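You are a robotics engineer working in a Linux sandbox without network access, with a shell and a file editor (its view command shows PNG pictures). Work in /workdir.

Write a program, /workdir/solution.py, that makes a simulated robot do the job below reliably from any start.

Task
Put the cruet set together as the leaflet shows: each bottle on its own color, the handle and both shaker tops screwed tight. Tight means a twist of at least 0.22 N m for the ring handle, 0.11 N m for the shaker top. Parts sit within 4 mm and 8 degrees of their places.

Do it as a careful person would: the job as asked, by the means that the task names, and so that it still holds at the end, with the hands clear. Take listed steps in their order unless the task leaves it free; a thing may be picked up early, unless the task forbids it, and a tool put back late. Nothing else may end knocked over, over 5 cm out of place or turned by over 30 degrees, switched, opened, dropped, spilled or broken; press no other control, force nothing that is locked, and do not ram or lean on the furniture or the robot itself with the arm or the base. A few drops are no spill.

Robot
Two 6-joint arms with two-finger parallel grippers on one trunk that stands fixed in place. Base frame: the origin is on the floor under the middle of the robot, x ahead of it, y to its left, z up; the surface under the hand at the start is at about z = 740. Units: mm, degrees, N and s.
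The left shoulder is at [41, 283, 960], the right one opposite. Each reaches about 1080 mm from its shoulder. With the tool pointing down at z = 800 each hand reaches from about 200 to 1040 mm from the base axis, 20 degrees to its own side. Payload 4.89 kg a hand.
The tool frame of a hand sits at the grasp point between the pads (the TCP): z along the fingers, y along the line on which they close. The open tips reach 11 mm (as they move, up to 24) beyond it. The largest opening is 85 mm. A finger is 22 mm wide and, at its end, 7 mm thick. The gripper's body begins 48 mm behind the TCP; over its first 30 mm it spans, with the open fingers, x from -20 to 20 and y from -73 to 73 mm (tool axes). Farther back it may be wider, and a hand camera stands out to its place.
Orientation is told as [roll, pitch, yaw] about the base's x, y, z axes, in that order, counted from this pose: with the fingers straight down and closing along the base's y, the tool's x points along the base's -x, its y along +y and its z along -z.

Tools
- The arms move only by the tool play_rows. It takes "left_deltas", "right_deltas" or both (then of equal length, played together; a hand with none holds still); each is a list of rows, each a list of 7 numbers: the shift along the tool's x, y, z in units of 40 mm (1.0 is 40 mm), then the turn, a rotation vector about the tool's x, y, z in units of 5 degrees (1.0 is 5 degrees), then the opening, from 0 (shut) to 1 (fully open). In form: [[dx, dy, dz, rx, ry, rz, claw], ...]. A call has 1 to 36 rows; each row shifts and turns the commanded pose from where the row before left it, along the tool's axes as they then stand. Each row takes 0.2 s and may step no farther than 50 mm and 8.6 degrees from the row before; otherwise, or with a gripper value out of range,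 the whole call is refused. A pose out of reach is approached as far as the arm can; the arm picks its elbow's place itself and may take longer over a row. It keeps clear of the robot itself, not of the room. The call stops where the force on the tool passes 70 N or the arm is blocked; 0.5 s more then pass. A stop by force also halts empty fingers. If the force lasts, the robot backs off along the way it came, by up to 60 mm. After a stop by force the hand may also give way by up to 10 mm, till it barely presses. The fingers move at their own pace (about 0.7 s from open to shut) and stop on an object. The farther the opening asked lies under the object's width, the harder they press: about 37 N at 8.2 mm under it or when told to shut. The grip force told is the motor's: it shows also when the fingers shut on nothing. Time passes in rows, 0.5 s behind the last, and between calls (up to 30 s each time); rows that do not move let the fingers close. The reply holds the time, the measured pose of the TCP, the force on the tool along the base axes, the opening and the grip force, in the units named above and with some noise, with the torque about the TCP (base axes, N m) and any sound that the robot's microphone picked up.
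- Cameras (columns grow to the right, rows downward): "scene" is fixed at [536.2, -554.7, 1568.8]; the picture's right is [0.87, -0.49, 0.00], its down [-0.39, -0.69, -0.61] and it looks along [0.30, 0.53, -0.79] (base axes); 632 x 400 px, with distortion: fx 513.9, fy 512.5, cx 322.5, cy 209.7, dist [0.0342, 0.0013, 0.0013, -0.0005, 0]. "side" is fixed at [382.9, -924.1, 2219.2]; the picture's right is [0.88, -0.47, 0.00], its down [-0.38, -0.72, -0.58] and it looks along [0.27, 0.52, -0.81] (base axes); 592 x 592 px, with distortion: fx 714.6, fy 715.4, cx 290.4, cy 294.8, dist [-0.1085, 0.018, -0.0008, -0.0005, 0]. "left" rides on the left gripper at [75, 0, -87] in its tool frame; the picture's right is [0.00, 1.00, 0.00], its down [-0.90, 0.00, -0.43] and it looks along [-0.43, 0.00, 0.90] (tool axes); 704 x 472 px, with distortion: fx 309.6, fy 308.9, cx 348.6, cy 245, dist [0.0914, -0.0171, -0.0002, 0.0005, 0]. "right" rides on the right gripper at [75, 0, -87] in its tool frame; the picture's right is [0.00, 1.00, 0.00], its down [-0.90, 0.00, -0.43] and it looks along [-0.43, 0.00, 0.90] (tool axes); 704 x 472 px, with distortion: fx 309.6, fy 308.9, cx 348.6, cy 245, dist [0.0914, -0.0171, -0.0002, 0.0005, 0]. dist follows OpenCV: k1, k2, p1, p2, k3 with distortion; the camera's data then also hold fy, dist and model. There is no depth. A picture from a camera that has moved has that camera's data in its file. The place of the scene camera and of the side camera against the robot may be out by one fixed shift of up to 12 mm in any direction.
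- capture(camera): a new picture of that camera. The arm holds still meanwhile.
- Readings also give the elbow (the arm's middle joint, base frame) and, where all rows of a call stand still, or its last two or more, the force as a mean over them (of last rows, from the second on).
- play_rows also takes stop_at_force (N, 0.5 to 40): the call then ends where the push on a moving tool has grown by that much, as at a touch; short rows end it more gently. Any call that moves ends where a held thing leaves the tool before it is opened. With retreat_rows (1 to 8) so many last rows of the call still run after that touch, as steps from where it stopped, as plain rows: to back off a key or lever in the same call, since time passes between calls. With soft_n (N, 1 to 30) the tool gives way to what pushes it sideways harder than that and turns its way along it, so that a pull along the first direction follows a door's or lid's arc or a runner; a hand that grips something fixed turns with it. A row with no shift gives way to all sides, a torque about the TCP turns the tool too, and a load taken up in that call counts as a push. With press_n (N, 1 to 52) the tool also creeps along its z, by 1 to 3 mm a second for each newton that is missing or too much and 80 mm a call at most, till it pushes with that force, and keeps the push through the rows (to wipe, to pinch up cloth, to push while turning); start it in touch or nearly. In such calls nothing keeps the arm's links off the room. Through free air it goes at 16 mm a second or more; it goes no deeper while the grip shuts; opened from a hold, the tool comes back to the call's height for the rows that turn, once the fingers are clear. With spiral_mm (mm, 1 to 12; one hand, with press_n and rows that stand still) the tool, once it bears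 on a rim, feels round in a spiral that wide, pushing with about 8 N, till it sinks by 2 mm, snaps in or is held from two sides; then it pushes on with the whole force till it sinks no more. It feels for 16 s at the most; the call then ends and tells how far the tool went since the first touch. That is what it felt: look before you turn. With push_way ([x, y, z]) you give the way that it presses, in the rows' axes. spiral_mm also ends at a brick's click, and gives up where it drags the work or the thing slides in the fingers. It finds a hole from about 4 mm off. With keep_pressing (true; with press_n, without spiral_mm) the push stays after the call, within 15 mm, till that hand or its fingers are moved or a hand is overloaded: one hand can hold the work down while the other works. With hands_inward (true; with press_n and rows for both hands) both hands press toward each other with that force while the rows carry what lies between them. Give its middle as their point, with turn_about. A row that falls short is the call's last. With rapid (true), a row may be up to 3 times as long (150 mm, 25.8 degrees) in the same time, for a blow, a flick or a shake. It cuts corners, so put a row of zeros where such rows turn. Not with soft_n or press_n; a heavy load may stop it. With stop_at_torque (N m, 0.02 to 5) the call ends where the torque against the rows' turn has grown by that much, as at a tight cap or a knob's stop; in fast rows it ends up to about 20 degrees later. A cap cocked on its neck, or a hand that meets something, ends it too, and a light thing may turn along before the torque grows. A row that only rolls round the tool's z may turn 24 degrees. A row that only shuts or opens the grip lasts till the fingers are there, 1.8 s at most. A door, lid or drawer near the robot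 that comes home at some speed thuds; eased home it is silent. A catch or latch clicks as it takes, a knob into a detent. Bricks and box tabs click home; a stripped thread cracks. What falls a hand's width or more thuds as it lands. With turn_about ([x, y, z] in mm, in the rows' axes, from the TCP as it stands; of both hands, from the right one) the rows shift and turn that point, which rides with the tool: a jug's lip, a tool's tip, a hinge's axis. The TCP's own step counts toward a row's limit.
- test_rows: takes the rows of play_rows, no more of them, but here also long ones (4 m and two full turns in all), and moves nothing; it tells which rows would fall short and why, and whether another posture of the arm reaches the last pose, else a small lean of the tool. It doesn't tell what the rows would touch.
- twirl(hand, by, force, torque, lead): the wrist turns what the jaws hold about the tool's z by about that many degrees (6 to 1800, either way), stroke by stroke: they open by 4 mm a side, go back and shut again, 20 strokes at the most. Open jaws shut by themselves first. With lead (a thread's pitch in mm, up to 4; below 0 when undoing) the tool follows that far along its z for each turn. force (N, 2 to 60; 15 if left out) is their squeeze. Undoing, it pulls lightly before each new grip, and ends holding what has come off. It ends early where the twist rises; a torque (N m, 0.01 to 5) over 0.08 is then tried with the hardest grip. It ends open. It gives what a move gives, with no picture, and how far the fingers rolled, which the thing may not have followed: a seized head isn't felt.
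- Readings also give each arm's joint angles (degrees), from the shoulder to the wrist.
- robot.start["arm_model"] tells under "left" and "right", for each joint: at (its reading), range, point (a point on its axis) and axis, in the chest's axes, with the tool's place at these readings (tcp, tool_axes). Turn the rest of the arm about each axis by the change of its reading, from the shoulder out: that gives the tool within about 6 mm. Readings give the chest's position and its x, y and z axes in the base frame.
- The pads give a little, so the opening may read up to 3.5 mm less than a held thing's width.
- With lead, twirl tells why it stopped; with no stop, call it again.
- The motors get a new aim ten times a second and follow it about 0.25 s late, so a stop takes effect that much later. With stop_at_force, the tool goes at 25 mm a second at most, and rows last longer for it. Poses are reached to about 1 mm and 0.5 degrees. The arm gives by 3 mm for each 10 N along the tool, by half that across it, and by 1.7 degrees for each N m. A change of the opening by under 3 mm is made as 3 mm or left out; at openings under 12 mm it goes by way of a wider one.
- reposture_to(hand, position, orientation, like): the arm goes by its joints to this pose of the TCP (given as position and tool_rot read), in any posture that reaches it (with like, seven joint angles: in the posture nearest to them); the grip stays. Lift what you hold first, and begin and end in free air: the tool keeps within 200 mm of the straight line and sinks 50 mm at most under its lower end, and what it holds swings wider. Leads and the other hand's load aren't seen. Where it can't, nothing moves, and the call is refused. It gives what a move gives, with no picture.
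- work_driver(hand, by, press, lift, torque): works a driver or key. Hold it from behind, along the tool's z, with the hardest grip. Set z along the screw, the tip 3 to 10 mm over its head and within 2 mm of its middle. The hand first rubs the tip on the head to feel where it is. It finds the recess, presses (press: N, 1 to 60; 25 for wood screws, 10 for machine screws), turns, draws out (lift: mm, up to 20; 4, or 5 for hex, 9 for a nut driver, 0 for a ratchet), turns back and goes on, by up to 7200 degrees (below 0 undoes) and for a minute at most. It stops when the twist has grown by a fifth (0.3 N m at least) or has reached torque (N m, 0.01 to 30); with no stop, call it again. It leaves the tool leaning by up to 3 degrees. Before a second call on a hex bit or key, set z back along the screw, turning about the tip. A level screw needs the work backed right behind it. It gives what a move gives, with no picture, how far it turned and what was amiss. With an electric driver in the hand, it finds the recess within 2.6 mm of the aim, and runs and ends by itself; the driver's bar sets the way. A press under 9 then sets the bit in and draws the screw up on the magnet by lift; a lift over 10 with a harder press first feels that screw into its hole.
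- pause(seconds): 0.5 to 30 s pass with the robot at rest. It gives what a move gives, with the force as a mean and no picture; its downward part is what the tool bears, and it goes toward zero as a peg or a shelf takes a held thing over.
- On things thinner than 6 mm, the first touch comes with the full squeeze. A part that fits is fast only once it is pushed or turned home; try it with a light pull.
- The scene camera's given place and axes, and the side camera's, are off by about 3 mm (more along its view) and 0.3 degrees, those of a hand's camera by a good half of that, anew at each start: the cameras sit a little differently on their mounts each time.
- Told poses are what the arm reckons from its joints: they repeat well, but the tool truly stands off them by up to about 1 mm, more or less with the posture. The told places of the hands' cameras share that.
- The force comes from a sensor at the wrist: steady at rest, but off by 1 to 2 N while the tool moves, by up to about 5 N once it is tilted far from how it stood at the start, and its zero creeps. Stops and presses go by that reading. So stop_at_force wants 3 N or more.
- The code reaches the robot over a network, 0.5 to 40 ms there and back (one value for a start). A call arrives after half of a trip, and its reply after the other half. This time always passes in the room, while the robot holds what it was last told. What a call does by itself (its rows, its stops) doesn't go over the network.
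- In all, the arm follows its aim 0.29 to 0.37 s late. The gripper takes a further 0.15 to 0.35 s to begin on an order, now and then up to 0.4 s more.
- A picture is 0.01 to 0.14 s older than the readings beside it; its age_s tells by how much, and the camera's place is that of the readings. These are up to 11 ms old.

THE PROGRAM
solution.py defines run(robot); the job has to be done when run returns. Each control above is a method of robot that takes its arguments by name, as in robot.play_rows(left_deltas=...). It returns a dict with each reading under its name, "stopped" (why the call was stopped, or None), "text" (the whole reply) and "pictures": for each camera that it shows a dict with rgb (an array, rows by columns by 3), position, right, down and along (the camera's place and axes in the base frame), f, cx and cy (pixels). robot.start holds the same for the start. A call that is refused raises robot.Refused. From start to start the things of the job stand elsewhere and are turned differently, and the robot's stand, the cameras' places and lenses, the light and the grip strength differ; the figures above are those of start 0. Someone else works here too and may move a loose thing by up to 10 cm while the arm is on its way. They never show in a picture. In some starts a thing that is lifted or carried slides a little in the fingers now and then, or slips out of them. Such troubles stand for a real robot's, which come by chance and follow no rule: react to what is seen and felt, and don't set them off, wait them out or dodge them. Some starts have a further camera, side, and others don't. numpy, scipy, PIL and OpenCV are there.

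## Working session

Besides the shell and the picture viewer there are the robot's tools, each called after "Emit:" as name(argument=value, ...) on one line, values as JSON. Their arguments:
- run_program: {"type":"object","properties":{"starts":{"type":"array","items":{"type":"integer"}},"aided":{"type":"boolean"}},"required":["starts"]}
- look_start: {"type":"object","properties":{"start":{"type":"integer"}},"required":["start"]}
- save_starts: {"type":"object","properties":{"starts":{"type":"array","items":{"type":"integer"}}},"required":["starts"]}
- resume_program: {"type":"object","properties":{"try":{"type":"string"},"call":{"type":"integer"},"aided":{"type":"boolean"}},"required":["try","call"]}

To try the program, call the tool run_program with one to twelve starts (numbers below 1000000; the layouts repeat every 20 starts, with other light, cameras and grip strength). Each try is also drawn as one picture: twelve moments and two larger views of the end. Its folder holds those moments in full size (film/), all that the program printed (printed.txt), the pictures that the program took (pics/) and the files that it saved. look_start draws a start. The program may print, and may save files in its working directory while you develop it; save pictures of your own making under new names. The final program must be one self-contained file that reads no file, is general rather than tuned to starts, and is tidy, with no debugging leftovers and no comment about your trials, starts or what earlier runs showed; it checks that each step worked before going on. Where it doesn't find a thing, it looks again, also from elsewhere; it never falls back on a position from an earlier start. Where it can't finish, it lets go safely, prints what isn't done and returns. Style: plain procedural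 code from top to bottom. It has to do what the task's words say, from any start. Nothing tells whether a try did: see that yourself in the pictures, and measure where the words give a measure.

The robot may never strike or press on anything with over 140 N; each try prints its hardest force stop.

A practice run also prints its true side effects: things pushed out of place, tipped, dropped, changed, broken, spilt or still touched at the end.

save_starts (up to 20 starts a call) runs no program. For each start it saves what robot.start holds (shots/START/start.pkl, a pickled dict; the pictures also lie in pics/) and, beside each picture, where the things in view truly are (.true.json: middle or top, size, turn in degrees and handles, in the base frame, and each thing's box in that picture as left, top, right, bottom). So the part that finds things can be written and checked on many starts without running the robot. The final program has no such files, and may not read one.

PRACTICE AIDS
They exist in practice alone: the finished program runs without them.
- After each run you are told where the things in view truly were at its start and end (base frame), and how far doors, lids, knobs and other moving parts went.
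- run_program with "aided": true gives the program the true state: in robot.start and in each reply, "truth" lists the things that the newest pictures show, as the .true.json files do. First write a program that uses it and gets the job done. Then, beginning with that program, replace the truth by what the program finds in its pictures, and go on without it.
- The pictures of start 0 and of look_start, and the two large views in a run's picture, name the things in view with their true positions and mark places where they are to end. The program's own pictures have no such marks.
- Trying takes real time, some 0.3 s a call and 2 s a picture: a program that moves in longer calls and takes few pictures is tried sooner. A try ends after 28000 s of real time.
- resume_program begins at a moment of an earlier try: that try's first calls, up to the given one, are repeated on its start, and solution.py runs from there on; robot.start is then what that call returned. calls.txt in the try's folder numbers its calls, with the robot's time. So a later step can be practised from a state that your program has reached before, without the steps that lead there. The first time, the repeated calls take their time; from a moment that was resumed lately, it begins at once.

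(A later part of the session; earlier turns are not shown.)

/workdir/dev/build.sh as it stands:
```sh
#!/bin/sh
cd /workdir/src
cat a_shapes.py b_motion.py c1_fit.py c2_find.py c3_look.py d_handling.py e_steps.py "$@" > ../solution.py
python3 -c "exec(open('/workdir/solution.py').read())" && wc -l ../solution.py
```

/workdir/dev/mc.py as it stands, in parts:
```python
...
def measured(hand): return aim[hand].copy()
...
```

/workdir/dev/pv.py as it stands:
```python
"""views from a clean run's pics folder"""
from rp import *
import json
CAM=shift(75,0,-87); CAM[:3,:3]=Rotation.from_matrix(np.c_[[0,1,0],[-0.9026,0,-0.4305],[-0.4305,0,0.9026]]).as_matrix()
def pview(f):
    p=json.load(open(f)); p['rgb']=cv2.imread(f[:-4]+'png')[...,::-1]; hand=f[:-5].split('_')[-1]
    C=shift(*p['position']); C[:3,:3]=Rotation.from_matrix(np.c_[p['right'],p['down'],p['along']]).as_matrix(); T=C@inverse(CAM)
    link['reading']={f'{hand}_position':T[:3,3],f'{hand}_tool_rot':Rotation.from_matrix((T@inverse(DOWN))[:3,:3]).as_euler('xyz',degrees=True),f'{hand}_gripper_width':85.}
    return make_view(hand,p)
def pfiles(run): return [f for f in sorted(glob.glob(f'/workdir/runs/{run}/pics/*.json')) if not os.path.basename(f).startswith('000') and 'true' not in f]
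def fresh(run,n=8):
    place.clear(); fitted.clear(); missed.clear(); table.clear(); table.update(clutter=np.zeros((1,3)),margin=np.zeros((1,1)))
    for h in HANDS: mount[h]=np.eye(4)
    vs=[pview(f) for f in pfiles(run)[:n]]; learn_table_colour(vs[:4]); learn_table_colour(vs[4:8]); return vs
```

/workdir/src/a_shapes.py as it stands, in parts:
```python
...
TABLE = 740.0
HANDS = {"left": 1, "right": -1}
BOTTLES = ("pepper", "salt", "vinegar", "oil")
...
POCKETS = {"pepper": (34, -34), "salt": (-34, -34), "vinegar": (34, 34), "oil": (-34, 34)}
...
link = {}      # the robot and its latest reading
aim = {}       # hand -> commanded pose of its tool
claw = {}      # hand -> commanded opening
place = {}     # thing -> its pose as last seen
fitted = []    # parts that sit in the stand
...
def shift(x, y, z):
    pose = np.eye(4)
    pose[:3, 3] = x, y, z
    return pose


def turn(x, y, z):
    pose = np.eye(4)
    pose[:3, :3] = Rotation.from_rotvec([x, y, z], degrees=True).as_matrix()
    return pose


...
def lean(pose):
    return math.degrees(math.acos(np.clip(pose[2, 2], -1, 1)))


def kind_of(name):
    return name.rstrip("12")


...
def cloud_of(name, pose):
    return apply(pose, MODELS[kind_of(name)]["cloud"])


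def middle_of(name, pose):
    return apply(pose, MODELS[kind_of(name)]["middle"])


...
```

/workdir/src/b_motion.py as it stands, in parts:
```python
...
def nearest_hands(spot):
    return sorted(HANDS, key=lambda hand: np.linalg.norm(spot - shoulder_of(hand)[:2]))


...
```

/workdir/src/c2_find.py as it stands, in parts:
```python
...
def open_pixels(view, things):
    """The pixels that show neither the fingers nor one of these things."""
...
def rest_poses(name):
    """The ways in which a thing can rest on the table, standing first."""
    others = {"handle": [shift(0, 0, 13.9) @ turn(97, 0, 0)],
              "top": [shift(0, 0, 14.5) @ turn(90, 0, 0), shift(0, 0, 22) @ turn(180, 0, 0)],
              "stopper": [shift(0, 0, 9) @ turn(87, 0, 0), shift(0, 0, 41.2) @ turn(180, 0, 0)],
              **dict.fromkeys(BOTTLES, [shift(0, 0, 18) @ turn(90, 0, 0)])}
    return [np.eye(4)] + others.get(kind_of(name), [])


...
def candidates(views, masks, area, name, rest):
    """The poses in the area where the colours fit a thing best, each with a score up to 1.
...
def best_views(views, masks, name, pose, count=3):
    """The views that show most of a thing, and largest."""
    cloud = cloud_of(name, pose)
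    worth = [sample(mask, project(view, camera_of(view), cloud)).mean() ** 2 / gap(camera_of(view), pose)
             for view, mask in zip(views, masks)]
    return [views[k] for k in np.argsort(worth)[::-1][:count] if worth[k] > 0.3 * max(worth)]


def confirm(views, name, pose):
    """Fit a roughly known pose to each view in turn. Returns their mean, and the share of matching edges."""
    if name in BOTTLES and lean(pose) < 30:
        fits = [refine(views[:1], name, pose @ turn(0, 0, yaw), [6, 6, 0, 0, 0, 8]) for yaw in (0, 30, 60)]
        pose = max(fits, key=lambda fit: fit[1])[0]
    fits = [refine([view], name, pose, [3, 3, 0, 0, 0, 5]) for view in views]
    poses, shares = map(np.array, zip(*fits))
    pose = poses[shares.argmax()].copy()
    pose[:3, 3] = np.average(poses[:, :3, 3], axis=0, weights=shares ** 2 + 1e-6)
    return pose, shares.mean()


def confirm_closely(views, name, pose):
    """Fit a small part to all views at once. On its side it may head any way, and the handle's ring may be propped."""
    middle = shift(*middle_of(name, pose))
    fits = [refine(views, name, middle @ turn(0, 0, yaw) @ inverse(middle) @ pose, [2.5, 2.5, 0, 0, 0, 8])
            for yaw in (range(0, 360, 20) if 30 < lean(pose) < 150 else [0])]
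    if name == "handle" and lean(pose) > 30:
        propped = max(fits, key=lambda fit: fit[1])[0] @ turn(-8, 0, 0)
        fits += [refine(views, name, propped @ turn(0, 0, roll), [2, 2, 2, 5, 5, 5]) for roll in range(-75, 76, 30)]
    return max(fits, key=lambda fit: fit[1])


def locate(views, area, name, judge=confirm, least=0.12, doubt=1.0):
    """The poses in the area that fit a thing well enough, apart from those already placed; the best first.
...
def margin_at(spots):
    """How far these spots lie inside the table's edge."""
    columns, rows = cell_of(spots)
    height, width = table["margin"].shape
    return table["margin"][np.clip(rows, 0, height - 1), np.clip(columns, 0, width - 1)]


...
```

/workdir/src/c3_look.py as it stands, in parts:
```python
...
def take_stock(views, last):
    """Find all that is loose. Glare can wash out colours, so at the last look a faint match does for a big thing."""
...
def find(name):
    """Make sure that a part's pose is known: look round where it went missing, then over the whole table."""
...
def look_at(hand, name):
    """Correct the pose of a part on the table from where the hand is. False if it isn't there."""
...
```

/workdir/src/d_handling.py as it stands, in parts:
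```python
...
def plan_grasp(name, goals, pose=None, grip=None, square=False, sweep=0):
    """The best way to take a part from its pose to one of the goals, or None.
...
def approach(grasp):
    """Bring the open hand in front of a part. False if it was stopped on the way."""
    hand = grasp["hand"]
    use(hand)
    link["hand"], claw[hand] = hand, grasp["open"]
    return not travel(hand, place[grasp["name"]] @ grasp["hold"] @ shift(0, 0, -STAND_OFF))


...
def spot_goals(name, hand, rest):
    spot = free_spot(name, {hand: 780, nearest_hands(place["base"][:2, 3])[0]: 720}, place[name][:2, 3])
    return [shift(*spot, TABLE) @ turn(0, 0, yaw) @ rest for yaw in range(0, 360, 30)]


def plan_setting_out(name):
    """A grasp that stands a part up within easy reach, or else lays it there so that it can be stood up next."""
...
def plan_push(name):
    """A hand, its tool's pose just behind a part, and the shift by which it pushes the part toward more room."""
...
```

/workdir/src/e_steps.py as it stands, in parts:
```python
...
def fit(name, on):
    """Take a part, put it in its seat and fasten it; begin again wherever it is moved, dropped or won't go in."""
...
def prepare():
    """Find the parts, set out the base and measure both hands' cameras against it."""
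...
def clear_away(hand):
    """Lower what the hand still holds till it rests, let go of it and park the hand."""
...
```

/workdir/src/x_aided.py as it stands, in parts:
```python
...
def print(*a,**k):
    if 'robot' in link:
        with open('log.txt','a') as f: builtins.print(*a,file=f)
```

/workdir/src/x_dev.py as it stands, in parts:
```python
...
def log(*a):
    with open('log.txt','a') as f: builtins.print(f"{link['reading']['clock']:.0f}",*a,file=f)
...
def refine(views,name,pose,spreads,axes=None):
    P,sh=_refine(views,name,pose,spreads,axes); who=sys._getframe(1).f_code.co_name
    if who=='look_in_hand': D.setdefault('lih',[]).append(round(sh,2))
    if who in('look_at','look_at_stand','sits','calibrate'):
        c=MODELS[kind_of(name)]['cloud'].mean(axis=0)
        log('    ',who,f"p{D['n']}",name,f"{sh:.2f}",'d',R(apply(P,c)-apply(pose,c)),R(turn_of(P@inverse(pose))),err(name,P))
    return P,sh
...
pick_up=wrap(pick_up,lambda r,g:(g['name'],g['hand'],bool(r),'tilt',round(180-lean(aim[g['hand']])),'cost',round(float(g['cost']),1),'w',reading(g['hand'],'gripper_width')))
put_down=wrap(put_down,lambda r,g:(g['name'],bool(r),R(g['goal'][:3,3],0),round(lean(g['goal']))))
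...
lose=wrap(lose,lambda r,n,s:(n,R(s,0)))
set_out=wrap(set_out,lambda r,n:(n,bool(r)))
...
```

View /tmp/m.png

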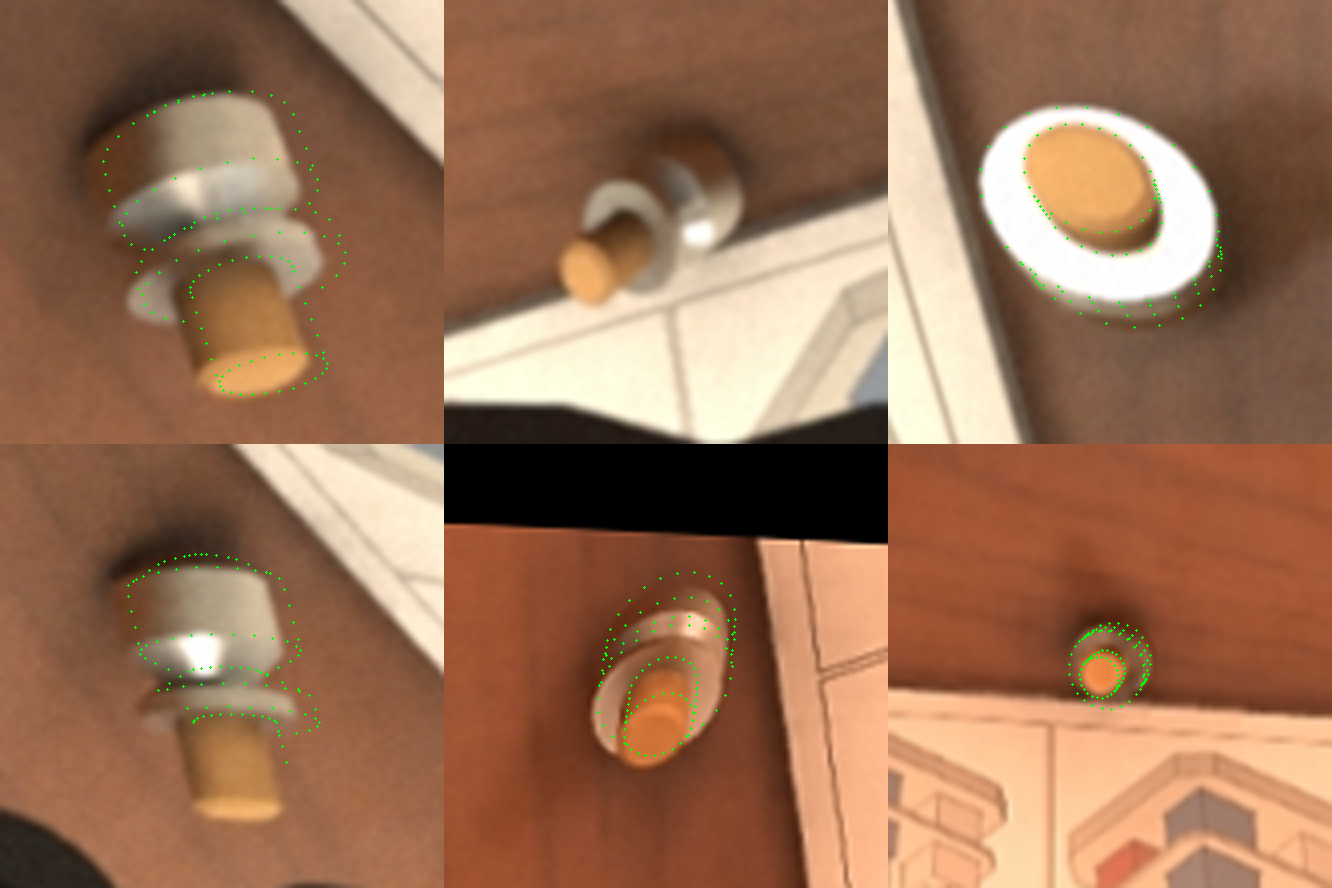

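```bash
cd /workdir; python3 - <<'EOF'
def sub(path, old, new):
    s=open(path).read(); assert s.count(old)==1,(path,old); open(path,'w').write(s.replace(old,new))
sub('src/c2_find.py','''shift(0, 0, 41.2) @ turn(180, 0, 0)],''','''shift(0, 0, 34.9) @ turn(142, 0, 0)],''')
sub('src/c2_find.py','''    """Fit a small part to all views at once. On its side it may head any way, and the handle's ring may be propped."""
''','''    """Fit a small part to all views at once.

    On its side it may head any way, the handle's ring may be propped, and a stopper rocks on its round knob."""
''')
sub('src/c2_find.py','''    if name == "handle" and lean(pose) > 30:
        propped = max(fits, key=lambda fit: fit[1])[0] @ turn(-8, 0, 0)
        fits += [refine(views, name, propped @ turn(0, 0, roll), [2, 2, 2, 5, 5, 5]) for roll in range(-75, 76, 30)]
''','''    pose = max(fits, key=lambda fit: fit[1])[0]
    if name == "handle" and lean(pose) > 30:
        fits += [refine(views, name, pose @ turn(-8, 0, 0) @ turn(0, 0, roll), [2, 2, 2, 5, 5, 5])
                 for roll in range(-75, 76, 30)]
    if kind_of(name) == "stopper" and lean(pose) > 120:
        fits += [refine(views, name, pose @ shift(0, 0, 28.5) @ turn(tilt, 0, 0) @ shift(0, 0, -28.5),
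                        [2, 2, 0.5, 7, 7, 0]) for tilt in (0, 15, 30)]
''')
EOF
cd dev; export OMP_NUM_THREADS=1; cat > e150.py <<'EOF'
from pv import *
run='040_start150'; vs=fresh(run); take_stock(vs,False)
for n in list(place):
    if n not in('holder',): del place[n]
base=shift(571,-218,TABLE)@turn(0,0,135); place['base']=base
for n,P in [('frame',shift(0,0,50)),('handle',shift(0,0,71))]+[(n,shift(*POCKETS[n],12)) for n in BOTTLES]: place[n]=base@P; fitted.append(n)
V=lambda *ns:[pview(f'/workdir/runs/{run}/pics/{n}.json') for n in ns]
close=V('818_left','822_left','825_left'); far=V('629_right','632_right','635_right'); close2=V('639_left','642_left','645_left')
for vv,area in ((close,(np.array([941,-46]),np.array([1091,104]))),(close2,(np.array([941,-46]),np.array([1091,104]))),(far,(np.array([630,-300]),np.array([1170,240])))):
    masks=[open_pixels(v,place) for v in vv]; out=[]
    for rest in rest_poses('stopper1'):
        for s,p in candidates(vv,masks,area,'stopper1',rest):
            q,sh=confirm_closely(best_views(vv,masks,'stopper1',p),'stopper1',p)
            out.append((round(s*sh*(.85 if lean(rest)>120 else 1),3),round(lean(q)),round(s,2),round(sh,2),np.round(middle_of('stopper1',q)).tolist(),np.round(q[:3,2],2).tolist(),round(float(margin_at(middle_of('stopper1',p)[:2])))))
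    for o in sorted(out)[::-1][:5]: print(*o)
    print()
t=time.process_time(); P=locate(close,(np.array([941,-46]),np.array([1091,104])),'stopper1',confirm_closely,0.09); print(len(P),time.process_time()-t)
if P:
    place['stopper1']=P[0]; t=time.process_time(); g=plan_setting_out('stopper1'); print(time.process_time()-t, g and (g['hand'],g['cost'],round(lean(g['goal'])),np.round((P[0]@g['hold'])[:3,2:],2).T))
    p=plan_push('stopper1'); print(p and (p[0],np.round(p[1][:3,2:],2).T,p[2]))
EOF
python3 e150.py
```

```text
0.156 143 0.45 0.41 [1018.0, 30.0, 757.0] [0.48, 0.37, -0.8] 34
0.082 143 0.24 0.41 [1018.0, 30.0, 757.0] [0.48, 0.37, -0.8] 31
0.042 87 0.31 0.13 [1024.0, 32.0, 750.0] [-0.77, -0.64, 0.05] 27
0.04 87 0.36 0.11 [1015.0, 27.0, 750.0] [-0.17, 0.98, 0.05] 34
0.035 87 0.31 0.11 [1023.0, 32.0, 750.0] [-0.77, -0.64, 0.05] 28

0.096 142 0.41 0.28 [1010.0, 35.0, 757.0] [0.32, 0.52, -0.79] 34
0.081 87 0.48 0.17 [1018.0, 31.0, 750.0] [-0.11, 0.99, 0.05] 32
0.069 143 0.43 0.19 [1017.0, 43.0, 757.0] [0.34, -0.5, -0.8] 30
0.062 87 0.4 0.16 [1024.0, 37.0, 750.0] [0.97, -0.25, 0.05] 27
0.055 140 0.26 0.25 [1050.0, 39.0, 757.0] [0.24, -0.6, -0.76] -3

0.104 143 0.37 0.33 [1017.0, 28.0, 757.0] [0.48, 0.35, -0.8] 37
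0.052 87 0.34 0.16 [1103.0, -260.0, 750.0] [-1.0, 0.04, 0.05] 3
0.049 87 0.31 0.16 [1033.0, 121.0, 750.0] [0.51, -0.86, 0.05] -3
0.047 143 0.17 0.33 [1017.0, 28.0, 757.0] [0.48, 0.35, -0.8] 34
0.041 87 0.3 0.14 [1108.0, -272.0, 750.0] [0.25, 0.97, 0.05] -3

1 2.2513303590000007Traceback (most recent call last):
  File "/workdir/dev/e150.py", line 19, in <module>
    place['stopper1']=P[0]; t=time.process_time(); g=plan_setting_out('stopper1'); print(time.process_time()-t, g and (g['hand'],g['cost'],round(lean(g['goal'])),np.round((P[0]@g['hold'])[:3,2:],2).T))
                                                     ~~~~~~~~~~~~~~~~^^^^^^^^^^^^
  File "src", line 1175, in plan_setting_out
  File "src", line 1032, in plan_grasp
KeyError: 'hand'
```

```bash
cd /workdir/dev; export OMP_NUM_THREADS=1; sed -i "s/^if P:/link['hand']='right'\nif P:/; s/^for vv,area in (.*/for vv,area in ():/" e150.py; cat >> e150.py <<'EOF'
rng=np.random.default_rng(0)
for k in range(14):
    xy=rng.uniform((600,-100),(980,400)); tilt=rng.choice([142,157,174]); yaw=rng.uniform(0,360)
    place['stopper1']=shift(*xy,TABLE)@turn(0,0,yaw)@shift(0,0,34.9)@turn(142,0,0)@shift(0,0,28.5)@turn(tilt-142,0,0)@shift(0,0,-28.5)
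    t=time.process_time(); g=plan_setting_out('stopper1'); print(np.round(xy),tilt,round(yaw),round(cloud_of('stopper1',place['stopper1'])[:,2].min(),1),f"{time.process_time()-t:.0f}s", g and (g['hand'],round(float(g['cost']),1),round(lean(g['goal']))))
EOF
python3 e150.py
```

```text
1 2.346743158999999
16.288200095 None
('left', array([[   0.56,   -0.32,   -0.77],
       [1020.53,   65.86,  765.94]]), array([-33.  , -57.16,   0.  ]))
[842.  35.] 142 6 740.0 8s ('right', 13.5, 87)
[909. 356.] 142 218 740.0 7s ('left', 14.0, 87)
[877. 172.] 157 294 739.9 7s ('right', 15.2, 87)
[601. 329.] 174 12 740.0 7s ('left', 17.4, 87)
[877. -12.] 142 195 740.0 9s ('left', 14.8, 87)
[714. 111.] 174 10 740.0 8s ('right', 18.1, 87)
[647. 235.] 157 222 739.9 7s ('left', 14.5, 87)
[746. 399.] 157 353 739.9 7s ('left', 15.1, 87)
[861. 225.] 174 140 740.0 8s ('left', 20.0, 87)
[651. 261.] 174 189 740.0 8s ('left', 17.7, 87)
[718. 143.] 174 336 740.0 9s ('left', 18.4, 87)
[736. 186.] 174 116 740.0 7s ('left', 19.3, 87)
[826.  69.] 174 320 740.0 9s ('left', 19.3, 87)
[686. 212.] 157 30 739.9 8s ('left', 14.9, 87)
```

```bash
cd /workdir; cat > src/x_knob.py <<'EOF'


# dev only: set the stoppers on their knobs, then see whether they are found and stood up again
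def run(robot):
    link.update(robot=robot,reading=robot.start,hand="left")
    for hand in HANDS: aim[hand],claw[hand]=measured(hand),85.0
    prepare()
    for name,tilt in (('stopper1',0),('stopper2',25)):
        rests=rest_poses(name); knob=rests[2]@shift(0,0,28.5)@turn(tilt,0,0)@shift(0,0,-28.5); ok=False
        for _ in range(6):
            if not find(name): break
            hand=nearest_hands(place[name][:2,3])[0]
            if lean(place[name])<30: g=plan_grasp(name,spot_goals(name,hand,rests[1]))
            else: g=plan_grasp(name,[p@turn(0,0,r) for p in spot_goals(name,hand,knob) for r in (0,180)])
            if not g: log('no plan'); break
            if pick_up(g) and put_down(g) and lean(g['goal'])>120: ok=True; break
        log('ON KNOB',name,ok)
        if not ok: continue
        lose(name,place[name][:3,3]+[40,30,0])
        for _ in range(6):
            if not find(name): log('NOT FOUND'); break
            if lean(place[name])<30:
                g=plan_grasp(name,[place[name]]); approach(g); log('STANDS',look_at(g['hand'],name)); break
            if not set_out(name): log('NO WAY'); break
    for hand in HANDS: clear_away(hand)
EOF
dev/build.sh x_dev.py
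```

```text
1628 ../solution.py
```

Emit:
run_program(starts=[150], aided=true)

```text
start 150: the program ran to its end; ended at 1144 s after 732 calls; force stops 0; side effects: none; picture: runs/041_start150/film.png
truly, at the start (base frame, mm): cruet stand base middle [867.0, 12.0, 782.0], turned 178.0 degrees; bottle frame middle [651.0, 153.0, 750.0], turned 4.0 degrees; oil cruet middle [785.0, -176.0, 790.0], turned 19.0 degrees; cruet stopper middle [905.0, 412.0, 760.0], turned 0.0 degrees; vinegar cruet middle [721.0, -22.0, 790.0], turned -162.0 degrees; cruet stopper middle [971.0, -8.0, 760.0], turned -152.0 degrees; salt shaker middle [667.0, -91.0, 779.0], turned 148.0 degrees; pepper shaker middle [802.0, -270.0, 779.0], turned 71.0 degrees; ring handle middle [900.0, 244.0, 749.0], turned -98.0 degrees; shaker top middle [896.0, -264.0, 751.0], turned -164.0 degrees; shaker top middle [975.0, -198.0, 751.0], turned -100.0 degrees; stopper holder middle [820.0, 350.0, 751.0], turned -90.0 degrees
truly, at the end (base frame, mm): cruet stand base middle [571.0, -219.0, 782.0], turned 135.0 degrees; bottle frame middle [570.0, -219.0, 800.0], turned 44.0 degrees; oil cruet middle [571.0, -267.0, 802.0], turned -46.0 degrees; cruet stopper middle [523.0, -219.0, 858.0], turned 174.0 degrees; vinegar cruet middle [522.0, -219.0, 802.0], turned -136.0 degrees; cruet stopper middle [572.0, -268.0, 858.0], turned -173.0 degrees; salt shaker middle [619.0, -219.0, 791.0], turned 131.0 degrees; pepper shaker middle [571.0, -171.0, 791.0], turned 131.0 degrees; ring handle middle [571.0, -219.0, 853.0], turned -59.0 degrees; shaker top middle [571.0, -171.0, 829.0], turned -92.0 degrees; shaker top middle [619.0, -219.0, 829.0], turned -103.0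 degrees
The cruet set is together.
```

```bash
cd /workdir; grep -n "stopper" runs/041_start150/log.txt | head -3 >/dev/null; awk '$1>800' runs/041_start150/log.txt | cut -c1-210 | tail -60
```

```text
843      look_at p51 stopper1 0.61 d [1.9, -1.0, 0.0] [0.0, 0.0, 0.0] err[-0.1, -1.0, -0.5] lean 0/0
856 pick_up ('stopper1', 'right', True, 'tilt', 0, 'cost', 5.3, 'w', 20.7) 
860      look_in_hand p52 stopper1 0.33 d [0.3, -0.1, -0.4] [0.4, -0.4, 0.0] err[-0.3, -0.1, 0.5] lean 1/1 0.33 0
860      look_at_stand p52 frame 0.49 d [0.3, 0.4, -0.1] [0.0, 0.0, -0.1] err[-0.4, -0.5, 0.6] lean 0/0
860      look_at_stand p52 base 0.70 d [-0.1, 0.0, 0.0] [0.0, 0.0, 0.1] err[-0.7, -0.2, 0.1] lean 0/0
860      look_at_stand p52 oil 0.63 d [0.0, 0.2, -0.0] [0.0, -0.0, 0.0] err[-2.0, -0.2, 0.1] lean 1/0
867 touch_down ('stopper1', 11.7, [0.5, 0.3, -1.3]) 
870 sinks True 11.8
870 insert ('stopper1', True) 
883      look_at_stand p53 frame 0.51 d [0.1, -0.0, -0.1] [0.0, -0.0, 0.1] err[-0.4, -0.5, 0.5] lean 0/0
883      look_at_stand p53 base 0.55 d [-0.1, -0.1, 0.0] [-0.0, 0.0, -0.0] err[-0.8, -0.3, 0.0] lean 0/0
883      look_at_stand p53 oil 0.46 d [-0.1, 0.1, 0.0] [0.0, 0.0, -0.1] err[-0.9, -0.1, -0.0] lean 1/0
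883      sits p53 stopper1 0.46 d [-0.0, -0.8, -0.3] [0.2, -0.0, -0.0] err[-1.0, 0.1, 0.2] lean 0/0
883 sits ('stopper1', True) 
891      look_at p54 stopper2 0.56 d [0.1, 2.1, 0.0] [0.0, 0.0, 0.0] err[-0.2, -0.4, 0.5] lean 0/0
903 pick_up ('stopper2', 'left', True, 'tilt', 0, 'cost', 7.7, 'w', 21.3) 
908   !! left stopped in row 22 (left hand): the held thing left the tool; the comma ['heard: thud'] [641.5, -18.9, 900.8] 0.0
908 insert ('stopper2', False) 
908 lose ('stopper2', [642.0, -19.0, 901.0]) 
911 put_down ('stopper2', False, [630.0, -20.0, 740.0], 0) 
930 locate stopper2 [691.0, -20.0, 781.0] cerr[-0.9, -0.1, 0.2] lean 177/180 142:0.22*0.48 142:0.22*0.34 87:0.41*0.14 cpu6
955 locate stopper2 [690.0, -18.0, 780.0] cerr[-0.6, -0.5, -0.1] lean 177/180 142:0.22*0.49 142:0.21*0.49 142:0.20*0.47 cpu5
955 plan_fitting ('stopper2', 'none') 
974      look_at p61 stopper2 0.45 d [0.6, -1.1, 0.0] [-0.0, 0.0, -0.1] cerr[-0.1, -1.6, -0.1] lean 177/180
985 pick_up ('stopper2', 'right', True, 'tilt', 41, 'cost', 19.2, 'w', 20.7) 
991      look_in_hand p62 stopper2 0.30 d [0.5, -0.3, -0.2] [-0.0, -0.0, -0.0] cerr[1.2, -1.0, 1.1] lean 87/90 0.29 3
997 touch_down ('stopper2', 1.5, [-0.3, -1.6, 1.1]) 
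1000 put_down ('stopper2', True, [670.0, -40.0, 749.0], 87) 
1000 set_out ('stopper2', True) cpu11
1000 plan_fitting ('stopper2', 'none') 
1006      look_at p63 stopper2 0.35 d [-1.6, -0.6, 0.0] [-0.0, 0.0, -0.2] cerr[-1.4, -0.3, 0.1] lean 87/87
1018 pick_up ('stopper2', 'right', True, 'tilt', 39, 'cost', 16.9, 'w', 20.7) 
1020   !! right stopped in row 8 (right hand): the held thing left the tool; the comma [] [654.8, -31.6, 802.9] 0.0
1020 lose ('stopper2', [655.0, -32.0, 803.0]) 
1023 put_down ('stopper2', False, [670.0, -40.0, 740.0], 0) 
1023 set_out ('stopper2', True) 
1036 locate stopper2 [673.0, -40.0, 749.0] cerr[-0.4, -1.3, 0.1] lean 87/87 87:0.40*0.48 87:0.32*0.48 87:0.32*0.48 cpu5
1062 locate stopper2 [673.0, -40.0, 749.0] cerr[-0.4, -1.3, 0.1] lean 87/87 87:0.43*0.43 87:0.34*0.43 87:0.32*0.43 
1062 plan_fitting ('stopper2', 'none') 
1073      look_at p70 stopper2 0.37 d [-0.7, 0.4, 0.0] [0.0, 0.0, 0.5] cerr[-1.1, -0.9, 0.1] lean 87/87
1086 pick_up ('stopper2', 'right', True, 'tilt', 39, 'cost', 16.8, 'w', 20.7) 
1090      look_in_hand p71 stopper2 0.44 d [-0.3, 0.1, -21.6] [2.8, 4.8, -0.0] err[-3.0, 1.2, -21.3] lean 6/1 0.36 9
1097 touch_down ('stopper2', -20.3, [-0.7, -1.1, 0.1]) 
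1100 put_down ('stopper2', True, [670.0, -40.0, 740.0], 0) 
1100 set_out ('stopper2', True) 
1103      look_at p72 stopper2 0.60 d [-0.2, -0.7, 0.0] [0.0, 0.0, 0.0] err[-0.2, -0.7, -0.5] lean 0/0
1115 pick_up ('stopper2', 'right', True, 'tilt', 0, 'cost', 5.0, 'w', 20.7) 
1120      look_in_hand p73 stopper2 0.39 d [0.3, -0.2, 0.5] [0.2, -0.8, -0.0] err[-0.2, -0.9, 0.3] lean 0/0 0.39 0
1120      look_at_stand p73 frame 0.52 d [-0.2, -0.3, -0.1] [0.0, 0.0, 0.1] err[-0.5, -0.8, 0.4] lean 0/0
1120      look_at_stand p73 base 0.70 d [0.1, -0.2, 0.0] [-0.0, 0.0, -0.1] err[-0.9, -0.8, -0.1] lean 0/0
1120      look_at_stand p73 vinegar 0.67 d [-0.2, -0.2, -0.0] [-0.0, -0.0, -0.3] err[-0.4, -0.7, -0.1] lean 0/0
1126 touch_down ('stopper2', 11.3, [0.2, -0.6, -1.0]) 
1128 sinks True 5.3
1128 insert ('stopper2', True) 
1141      look_at_stand p74 frame 0.48 d [-0.4, 0.3, 0.0] [0.0, -0.0, -0.1] err[-0.9, -0.5, 0.4] lean 0/0
1141      look_at_stand p74 base 0.64 d [0.1, -0.0, 0.0] [-0.0, -0.0, 0.0] err[-1.2, -0.6, -0.1] lean 0/0
1141      look_at_stand p74 vinegar 0.38 d [0.2, -0.0, -0.0] [0.0, 0.0, 0.1] err[-0.7, -0.3, -0.1] lean 0/0
1141      sits p74 stopper2 0.50 d [0.6, -0.2, 0.2] [0.0, 0.0, -0.0] err[-1.2, -0.5, 0.6] lean 0/0
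1141 sits ('stopper2', True) 
1144 END ['frame', 'handle', 'pepper', 'salt', 'vinegar', 'oil', 'top1', 'top2', 'stopper1', 'stopper2']
```

```bash
cd /workdir; dev/build.sh x_dev.py x_knob.py
```

```text
1653 ../solution.py
```

Emit:
run_program(starts=[142,145,148,153], aided=true)

```text
start 142: the program ran to its end; ended at 662 s after 301 calls; force stops 0; side effects: none; picture: runs/042_start142/film.png
truly, at the start (base frame, mm): cruet stand base middle [663.0, 71.0, 782.0], turned -17.0 degrees; bottle frame middle [828.0, 269.0, 750.0], turned -5.0 degrees; oil cruet middle [832.0, -242.0, 790.0], turned 111.0 degrees; cruet stopper middle [929.0, 532.0, 760.0], turned 4.0 degrees; vinegar cruet middle [631.0, -192.0, 790.0], turned 108.0 degrees; cruet stopper middle [856.0, 100.0, 760.0], turned -140.0 degrees; salt shaker middle [938.0, 201.0, 779.0], turned -176.0 degrees; pepper shaker middle [873.0, -55.0, 779.0], turned -116.0 degrees; ring handle middle [612.0, 460.0, 749.0], turned 2.0 degrees; shaker top middle [884.0, 21.0, 751.0], turned -9.0 degrees; shaker top middle [955.0, -165.0, 751.0], turned 156.0 degrees
truly, at the end (base frame, mm): cruet stand base middle [663.0, 71.0, 782.0], turned -17.0 degrees; bottle frame middle [828.0, 269.0, 750.0], turned -5.0 degrees; oil cruet middle [832.0, -242.0, 790.0], turned 111.0 degrees; cruet stopper middle [730.0, 474.0, 759.0], turned 80.0 degrees; vinegar cruet middle [631.0, -192.0, 790.0], turned 108.0 degrees; cruet stopper middle [856.0, 100.0, 760.0], turned -140.0 degrees; salt shaker middle [938.0, 201.0, 779.0], turned -176.0 degrees; pepper shaker middle [873.0, -55.0, 779.0], turned -116.0 degrees; ring handle middle [612.0, 460.0, 749.0], turned 2.0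 degrees; shaker top middle [884.0, 21.0, 751.0], turned -9.0 degrees; shaker top middle [955.0, -165.0, 751.0], turned 156.0 degrees

start 145: the program ran to its end; ended at 318 s after 174 calls; force stops 0; side effects: none; picture: runs/042_start145/film.png
truly, at the start (base frame, mm): cruet stand base middle [856.0, -83.0, 782.0], turned -171.0 degrees; bottle frame middle [894.0, 97.0, 750.0], turned 14.0 degrees; oil cruet middle [645.0, -227.0, 790.0], turned 79.0 degrees; cruet stopper middle [779.0, 131.0, 760.0], turned -41.0 degrees; vinegar cruet middle [882.0, -421.0, 790.0], turned -135.0 degrees; cruet stopper middle [881.0, 288.0, 760.0], turned 109.0 degrees; salt shaker middle [636.0, -139.0, 779.0], turned 108.0 degrees; pepper shaker middle [837.0, -263.0, 779.0], turned 159.0 degrees; ring handle middle [827.0, 381.0, 749.0], turned -96.0 degrees; shaker top middle [673.0, -285.0, 751.0], turned -11.0 degrees; shaker top middle [818.0, -326.0, 751.0], turned 120.0 degrees; stopper holder middle [820.0, 250.0, 751.0], turned -90.0 degrees
truly, at the end (base frame, mm): cruet stand base middle [651.0, 59.0, 782.0], turned -150.0 degrees; bottle frame middle [894.0, 97.0, 750.0], turned 14.0 degrees; oil cruet middle [645.0, -227.0, 790.0], turned 79.0 degrees; cruet stopper middle [741.0, 190.0, 761.0], turned 111.0 degrees; vinegar cruet middle [882.0, -421.0, 790.0], turned -135.0 degrees; cruet stopper middle [881.0, 288.0, 760.0], turned 109.0 degrees; salt shaker middle [636.0, -139.0, 779.0], turned 108.0 degrees; pepper shaker middle [837.0, -263.0, 779.0], turned 159.0 degrees; ring handle middle [827.0, 381.0, 749.0], turned -96.0 degrees; shaker top middle [673.0, -285.0, 751.0], turned -11.0 degrees; shaker top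 middle [818.0, -326.0, 751.0], turned 120.0 degrees

start 148: the program ran to its end; ended at 684 s after 384 calls; force stops 0; side effects: none; picture: runs/042_start148/film.png
truly, at the start (base frame, mm): cruet stand base middle [857.0, 56.0, 782.0], turned -99.0 degrees; bottle frame middle [981.0, 418.0, 750.0], turned -18.0 degrees; oil cruet middle [695.0, 43.0, 790.0], turned 67.0 degrees; cruet stopper middle [791.0, 557.0, 760.0], turned 135.0 degrees; vinegar cruet middle [921.0, -108.0, 790.0], turned -169.0 degrees; cruet stopper middle [971.0, 53.0, 760.0], turned -53.0 degrees; salt shaker middle [908.0, -235.0, 779.0], turned -2.0 degrees; pepper shaker middle [610.0, -289.0, 779.0], turned -117.0 degrees; ring handle middle [907.0, 242.0, 749.0], turned 30.0 degrees; shaker top middle [691.0, -26.0, 751.0], turned 58.0 degrees; shaker top middle [784.0, -108.0, 751.0], turned 165.0 degrees; stopper holder middle [820.0, 450.0, 751.0], turned -90.0 degrees
truly, at the end (base frame, mm): cruet stand base middle [570.0, 160.0, 782.0], turned -105.0 degrees; bottle frame middle [981.0, 418.0, 750.0], turned -18.0 degrees; oil cruet middle [695.0, 43.0, 790.0], turned 67.0 degrees; cruet stopper middle [729.0, 481.0, 761.0], turned 75.0 degrees; vinegar cruet middle [921.0, -108.0, 790.0], turned -169.0 degrees; cruet stopper middle [719.0, 190.0, 761.0], turned -165.0 degrees; salt shaker middle [908.0, -235.0, 779.0], turned -2.0 degrees; pepper shaker middle [610.0, -289.0, 779.0], turned -117.0 degrees; ring handle middle [907.0, 242.0, 749.0], turned 30.0 degrees; shaker top middle [691.0, -26.0, 751.0], turned 58.0 degrees; shaker top middle [784.0, -108.0, 751.0], turned 165.0 degrees

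start 153: the program ran to its end; ended at 351 s after 200 calls; force stops 0; side effects: none; picture: runs/042_start153/film.png
truly, at the start (base frame, mm): cruet stand base middle [709.0, 22.0, 782.0], turned -163.0 degrees; bottle frame middle [727.0, 242.0, 750.0], turned 130.0 degrees; oil cruet middle [569.0, -213.0, 790.0], turned 84.0 degrees; cruet stopper middle [865.0, 328.0, 760.0], turned 31.0 degrees; vinegar cruet middle [864.0, -20.0, 790.0], turned -19.0 degrees; cruet stopper middle [960.0, 270.0, 760.0], turned 172.0 degrees; salt shaker middle [844.0, 75.0, 779.0], turned -39.0 degrees; pepper shaker middle [869.0, -260.0, 779.0], turned 24.0 degrees; ring handle middle [920.0, 171.0, 749.0], turned 107.0 degrees; shaker top middle [929.0, 73.0, 751.0], turned 134.0 degrees; shaker top middle [636.0, -129.0, 751.0], turned 178.0 degrees; stopper holder middle [820.0, 450.0, 751.0], turned -90.0 degrees
truly, at the end (base frame, mm): cruet stand base middle [650.0, 30.0, 782.0], turned 150.0 degrees; bottle frame middle [727.0, 242.0, 750.0], turned 130.0 degrees; oil cruet middle [569.0, -213.0, 790.0], turned 84.0 degrees; cruet stopper middle [719.0, 380.0, 761.0], turned -113.0 degrees; vinegar cruet middle [864.0, -20.0, 790.0], turned -19.0 degrees; cruet stopper middle [960.0, 270.0, 760.0], turned 172.0 degrees; salt shaker middle [844.0, 75.0, 779.0], turned -39.0 degrees; pepper shaker middle [869.0, -260.0, 779.0], turned 24.0 degrees; ring handle middle [920.0, 171.0, 749.0], turned 107.0 degrees; shaker top middle [929.0, 73.0, 751.0], turned 134.0 degrees; shaker top middle [636.0, -129.0, 751.0], turned 178.0 degrees
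```

```bash
cd /workdir; for r in runs/042_*; do echo == $r; grep -v "calibrate" $r/log.txt | grep -E "stopper|KNOB|FOUND|STANDS|WAY|plan|Trace|Error|!!" | grep -v -E "look_in_hand|touch_down|set_out" | cut -c1-150; done
```

```text
== runs/042_start142
31 locate stopper1 [925.0, 528.0, 740.0] err[-4.3, -3.7, 0.5] lean 0/0 0:0.64*0.33 0:0.41*0.37 0:0.48*0.11 cpu4
31 locate stopper2 [854.0, 102.0, 740.0] err[-2.3, 2.2, 0.5] lean 0/0 0:0.41*0.37 87:0.24*0.23 0:0.48*0.11 cpu4
93 locate stopper1 [926.0, 529.0, 740.0] err[-2.9, -2.9, 0.5] lean 0/0 0:0.54*0.30 0:0.35*0.42 0:0.30*0.22 cpu5
93 locate stopper2 [855.0, 101.0, 740.0] err[-1.1, 1.2, 0.5] lean 0/0 0:0.35*0.42 0:0.30*0.22 87:0.24*0.23 cpu5
189      look_at p25 stopper1 0.42 d [1.7, 1.5, 0.0] [0.0, 0.0, -0.0] err[-1.2, -1.4, 0.5] lean 0/0
200 pick_up ('stopper1', 'left', True, 'tilt', 48, 'cost', 18.7, 'w', 20.9) 
216 put_down ('stopper1', True, [740.0, 480.0, 749.0], 87) 
220      look_at p27 stopper1 0.45 d [1.5, 0.3, 0.0] [-0.0, 0.0, 0.6] cerr[-1.3, -0.9, 0.1] lean 87/87
232 pick_up ('stopper1', 'left', True, 'tilt', 17, 'cost', 12.0, 'w', 20.9) 
246 put_down ('stopper1', True, [740.0, 480.0, 775.0], 142) 
246 ON KNOB stopper1 True
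246 lose ('stopper1', [780.0, 510.0, 775.0]) 
261 locate stopper1 [740.0, 479.0, 775.0] cerr[-1.4, -1.2, -0.4] lean 143/142 142:0.20*0.41 0:0.49*0.09 142:0.19*0.17 
283 locate stopper1 None  142:0.12*0.36 142:0.12*0.36 87:0.12*0.12 
307 locate stopper1 None  87:0.24*0.12 87:0.22*0.13 87:0.23*0.12 
342 locate stopper1 [854.0, 100.0, 740.0] err[-2.3, -0.3, 0.5] lean 0/0 0:0.52*0.41 0:0.51*0.11 0:0.35*0.06 cpu5
342 locate stopper2 None  0:0.51*0.11 0:0.31*0.12 87:0.27*0.12 cpu5
404 locate stopper1 [855.0, 100.0, 740.0] err[-1.4, -0.3, 0.5] lean 0/0 0:0.38*0.42 0:0.27*0.21 0:0.30*0.18 cpu5
404 locate stopper2 None  0:0.27*0.21 0:0.30*0.18 87:0.25*0.13 cpu6
404 locate stopper1 [854.0, 100.0, 740.0] err[-1.6, -0.3, 0.5] lean 0/0 0:0.38*0.31 0:0.30*0.18 0:0.27*0.20 cpu11
455 locate stopper1 [855.0, 100.0, 740.0] err[-1.3, -0.4, 0.5] lean 0/0 0:0.48*0.33 87:0.38*0.05 0:0.31*0.04 
463      look_at p57 stopper1 0.48 d [-0.4, -0.2, 0.0] [0.0, 0.0, 0.0] err[-1.6, -0.6, 0.5] lean 0/0
463 STANDS True
492 locate stopper1 [854.0, 100.0, 740.0] err[-2.2, -0.4, 0.5] lean 0/0 0:0.52*0.43 0:0.45*0.09 0:0.35*0.06 cpu4
492 locate stopper2 None  0:0.45*0.09 0:0.33*0.10 87:0.26*0.11 cpu5
554 locate stopper1 [854.0, 100.0, 740.0] err[-1.5, -0.3, 0.5] lean 0/0 0:0.38*0.43 0:0.32*0.23 0:0.26*0.21 cpu6
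554 locate stopper2 None  0:0.32*0.23 0:0.26*0.21 142:0.16*0.24 cpu6
554 locate stopper2 [1060.0, 96.0, 740.0] err[204.0, -3.6, 0.5] lean 0/0 0:0.32*0.22 0:0.26*0.20 87:0.25*0.19 cpu13
604 locate stopper2 None  87:0.23*0.19 0:0.38*0.10 87:0.24*0.14 
630 locate stopper2 None  0:0.21*0.14 0:0.35*0.07 87:0.14*0.11 
653 locate stopper2 None  87:0.19*0.30 87:0.24*0.21 0:0.23*0.11 
653 ON KNOB stopper2 False
== runs/042_start145
32 locate stopper1 [781.0, 132.0, 740.0] err[2.2, 0.5, 0.5] lean 0/0 0:0.67*0.57 0:0.67*0.53 cpu4
32 locate stopper2 [884.0, 288.0, 740.0] err[2.7, 0.1, 0.5] lean 0/0 0:0.67*0.53 0:0.49*0.06 0:0.50*0.02 cpu4
167      look_at p19 stopper1 0.61 d [-1.7, -0.3, 0.0] [0.0, 0.0, -0.0] err[0.5, 0.2, 0.5] lean 0/0
180 pick_up ('stopper1', 'left', True, 'tilt', 40, 'cost', 19.5, 'w', 20.9) 
197 put_down ('stopper1', True, [730.0, 180.0, 749.0], 87) 
203      look_at p21 stopper1 0.49 d [0.4, -2.1, 0.0] [0.0, 0.0, -0.7] cerr[0.6, 1.1, 0.1] lean 87/87
215 pick_up ('stopper1', 'left', True, 'tilt', 33, 'cost', 12.3, 'w', 20.9) 
230 put_down ('stopper1', True, [730.0, 180.0, 775.0], 142) 
230 ON KNOB stopper1 True
230 lose ('stopper1', [770.0, 210.0, 775.0]) 
246 locate stopper1 [759.0, 171.0, 749.0] cerr[-0.2, 0.7, 0.1] lean 87/87 87:0.44*0.41 87:0.34*0.40 87:0.34*0.40 
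268 locate stopper1 [760.0, 171.0, 749.0] cerr[0.1, 0.6, 0.1] lean 87/87 87:0.47*0.41 87:0.38*0.41 142:0.33*0.10 
278      look_at p29 stopper1 0.31 d [0.0, 0.1, 0.0] [0.0, 0.0, -0.1] cerr[0.1, 0.7, 0.1] lean 87/87
292 pick_up ('stopper1', 'left', True, 'tilt', 39, 'cost', 17.3, 'w', 20.9) 
308 put_down ('stopper1', True, [740.0, 190.0, 740.0], 0) 
313      look_at p31 stopper1 0.63 d [1.3, 0.2, 0.0] [0.0, 0.0, -0.0] err[0.3, 0.2, -0.5] lean 0/0
313 STANDS True
313 no plan
313 ON KNOB stopper2 False
== runs/042_start148
30 locate stopper1 [790.0, 557.0, 740.0] err[-0.9, 0.3, 0.5] lean 0/0 0:0.72*0.48 0:0.66*0.46 0:0.50*0.05 cpu4
30 locate stopper2 [971.0, 55.0, 740.0] err[0.2, 2.3, 0.5] lean 0/0 0:0.66*0.46 0:0.50*0.05 cpu4
156      look_at p19 stopper1 0.45 d [0.1, -1.8, 0.0] [0.0, 0.0, 0.0] err[-0.8, -1.4, 0.5] lean 0/0
170 pick_up ('stopper1', 'left', True, 'tilt', 48, 'cost', 17.8, 'w', 20.8) 
184 put_down ('stopper1', True, [740.0, 480.0, 749.0], 87) 
189      look_at p21 stopper1 0.17 d [-7.5, 1.2, 0.0] [0.0, 0.0, -2.7] cerr[-1.3, -4.0, 0.1] lean 87/87
189 pick_up ('stopper1', 'left', False, 'tilt', 41, 'cost', 13.9, 'w', 40.8) 
192      look_at p22 stopper1 0.39 d [0.7, 2.7, 0.0] [-0.0, 0.0, 1.9] cerr[-0.6, -1.3, 0.1] lean 87/87
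203 pick_up ('stopper1', 'left', True, 'tilt', 33, 'cost', 12.5, 'w', 20.8) 
217 put_down ('stopper1', True, [730.0, 480.0, 775.0], 142) 
217 ON KNOB stopper1 True
217 lose ('stopper1', [770.0, 510.0, 775.0]) 
232 locate stopper1 [1035.0, 239.0, 775.0] cerr[51.3, 186.0, -1.3] lean 142/0 142:0.34*0.33 87:0.39*0.28 87:0.42*0.24 cpu7
260 locate stopper1 None  87:0.30*0.14 87:0.31*0.10 142:0.19*0.17 
281 locate stopper1 None  87:0.17*0.13 87:0.17*0.12 0:0.31*0.06 cpu4
306 locate stopper1 [729.0, 482.0, 775.0] cerr[0.0, -0.4, -0.4] lean 141/142 142:0.30*0.42 142:0.19*0.42 142:0.19*0.33 cpu5
319      look_at p36 stopper1 0.36 d [0.1, -0.3, 0.0] [0.0, -0.0, 0.7] cerr[0.2, -0.7, -0.4] lean 141/142
331 pick_up ('stopper1', 'left', True, 'tilt', 21, 'cost', 12.4, 'w', 20.8) 
345 put_down ('stopper1', True, [730.0, 480.0, 749.0], 87) 
350      look_at p38 stopper1 0.49 d [-0.1, -1.0, 0.0] [0.0, -0.0, 0.5] cerr[0.1, -1.3, 0.1] lean 87/87
362 pick_up ('stopper1', 'left', True, 'tilt', 39, 'cost', 16.3, 'w', 20.8) 
376 put_down ('stopper1', True, [730.0, 480.0, 740.0], 0) 
380      look_at p40 stopper1 0.61 d [-1.3, 0.8, 0.0] [0.0, 0.0, 0.0] err[-0.3, -0.2, -0.5] lean 0/0
380 STANDS True
390      look_at p41 stopper2 0.45 d [-1.8, -3.3, 0.0] [0.0, 0.0, 0.0] err[-1.6, -0.9, 0.5] lean 0/0
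400 pick_up ('stopper2', 'right', True, 'tilt', 48, 'cost', 20.4, 'w', 20.8) 
416 put_down ('stopper2', True, [730.0, 160.0, 749.0], 87) 
429      look_at p43 stopper2 0.42 d [-2.9, 1.2, 0.0] [0.0, 0.0, 0.2] cerr[-0.6, -0.6, 0.1] lean 87/87
442 pick_up ('stopper2', 'left', True, 'tilt', 33, 'cost', 17.5, 'w', 20.8) 
457 put_down ('stopper2', True, [724.0, 170.0, 780.0], 167) 
457 ON KNOB stopper2 True
457 lose ('stopper2', [764.0, 200.0, 780.0]) 
471 locate stopper2 [720.0, 178.0, 781.0] cerr[-0.8, -0.1, 0.2] lean 177/180 142:0.22*0.57 142:0.34*0.21 142:0.25*0.23 cpu7
497 locate stopper2 [720.0, 177.0, 780.0] cerr[-0.4, 0.3, 0.0] lean 178/180 142:0.24*0.48 142:0.22*0.47 142:0.20*0.49 cpu5
522      look_at p51 stopper2 0.40 d [0.4, -0.3, 0.0] [0.0, -0.0, 0.1] cerr[-0.0, 0.0, 0.0] lean 178/180
534 pick_up ('stopper2', 'left', True, 'tilt', 42, 'cost', 18.7, 'w', 21.2) 
550 put_down ('stopper2', True, [720.0, 180.0, 749.0], 87) 
556      look_at p53 stopper2 0.11 d [-1.7, 2.4, 0.0] [-0.0, -0.0, -0.4] cerr[1.6, -5.9, 0.1] lean 87/87
556 lose ('stopper2', [720.0, 180.0, 749.0]) 
556 pick_up ('stopper2', 'left', False, 'tilt', 39, 'cost', 20.4, 'w', 40.8) 
572 locate stopper2 [716.0, 187.0, 749.0] cerr[-0.7, -0.4, 0.1] lean 87/87 87:0.35*0.42 87:0.30*0.40 87:0.26*0.28 cpu6
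597 locate stopper2 [716.0, 188.0, 749.0] cerr[-0.7, -0.2, 0.1] lean 87/87 87:0.40*0.43 87:0.35*0.43 87:0.30*0.43 cpu5
618      look_at p60 stopper2 0.50 d [-0.1, -0.3, 0.0] [-0.0, 0.0, -0.0] cerr[-0.8, -0.5, 0.1] lean 87/87
630 pick_up ('stopper2', 'left', True, 'tilt', 1, 'cost', 6.1, 'w', 20.4) 
644 put_down ('stopper2', True, [720.0, 190.0, 749.0], 87) 
648      look_at p62 stopper2 0.29 d [0.7, -0.1, 0.0] [0.0, 0.0, 0.1] cerr[-0.0, 0.1, 0.1] lean 87/87
660 pick_up ('stopper2', 'left', True, 'tilt', 39, 'cost', 20.2, 'w', 20.8) 
676 put_down ('stopper2', True, [720.0, 190.0, 740.0], 0) 
681      look_at p64 stopper2 0.63 d [-1.5, -0.3, 0.0] [0.0, 0.0, -0.0] err[-0.5, -0.3, -0.5] lean 0/0
681 STANDS True
== runs/042_start153
31 locate stopper1 [962.0, 269.0, 740.0] err[1.5, -1.0, 0.5] lean 0/0 0:0.68*0.58 0:0.66*0.57 cpu4
31 locate stopper2 [866.0, 328.0, 740.0] err[1.4, -0.2, 0.5] lean 0/0 0:0.66*0.57 cpu4
144 no plan
144 ON KNOB stopper1 False
162      look_at p19 stopper2 0.62 d [-0.3, 1.4, 0.0] [0.0, 0.0, -0.0] err[1.1, 1.2, 0.5] lean 0/0
175 pick_up ('stopper2', 'left', True, 'tilt', 48, 'cost', 18.0, 'w', 20.8) 
192 put_down ('stopper2', True, [740.0, 380.0, 749.0], 87) 
197      look_at p21 stopper2 0.52 d [-1.6, 0.7, 0.0] [-0.0, 0.0, 0.1] cerr[0.9, -0.3, 0.1] lean 87/87
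211 pick_up ('stopper2', 'left', True, 'tilt', 41, 'cost', 15.5, 'w', 20.8) 
226 put_down ('stopper2', True, [729.0, 380.0, 780.0], 167) 
226 ON KNOB stopper2 True
226 lose ('stopper2', [769.0, 410.0, 780.0]) 
241 locate stopper2 [720.0, 379.0, 781.0] cerr[0.8, -0.4, 0.2] lean 178/180 142:0.21*0.53 142:0.20*0.51 87:0.24*0.13 cpu5
265 locate stopper2 [719.0, 380.0, 781.0] cerr[1.1, -0.3, 0.5] lean 178/180 142:0.20*0.47 142:0.19*0.45 142:0.18*0.43 cpu5
280      look_at p29 stopper2 0.40 d [0.9, 0.5, 0.0] [0.0, -0.0, -0.1] cerr[2.0, 0.2, 0.5] lean 178/180
293 pick_up ('stopper2', 'left', True, 'tilt', 43, 'cost', 18.2, 'w', 20.8) 
309 put_down ('stopper2', True, [720.0, 380.0, 749.0], 87) 
315      look_at p31 stopper2 0.48 d [-1.1, 4.4, 0.0] [-0.0, -0.0, -1.9] cerr[2.2, 0.1, 0.1] lean 87/87
328 pick_up ('stopper2', 'left', True, 'tilt', 39, 'cost', 16.2, 'w', 20.8) 
344 put_down ('stopper2', True, [720.0, 380.0, 740.0], 0) 
348      look_at p33 stopper2 0.65 d [0.3, -0.2, 0.0] [0.0, 0.0, -0.0] err[1.3, -0.2, -0.5] lean 0/0
348 STANDS True
```

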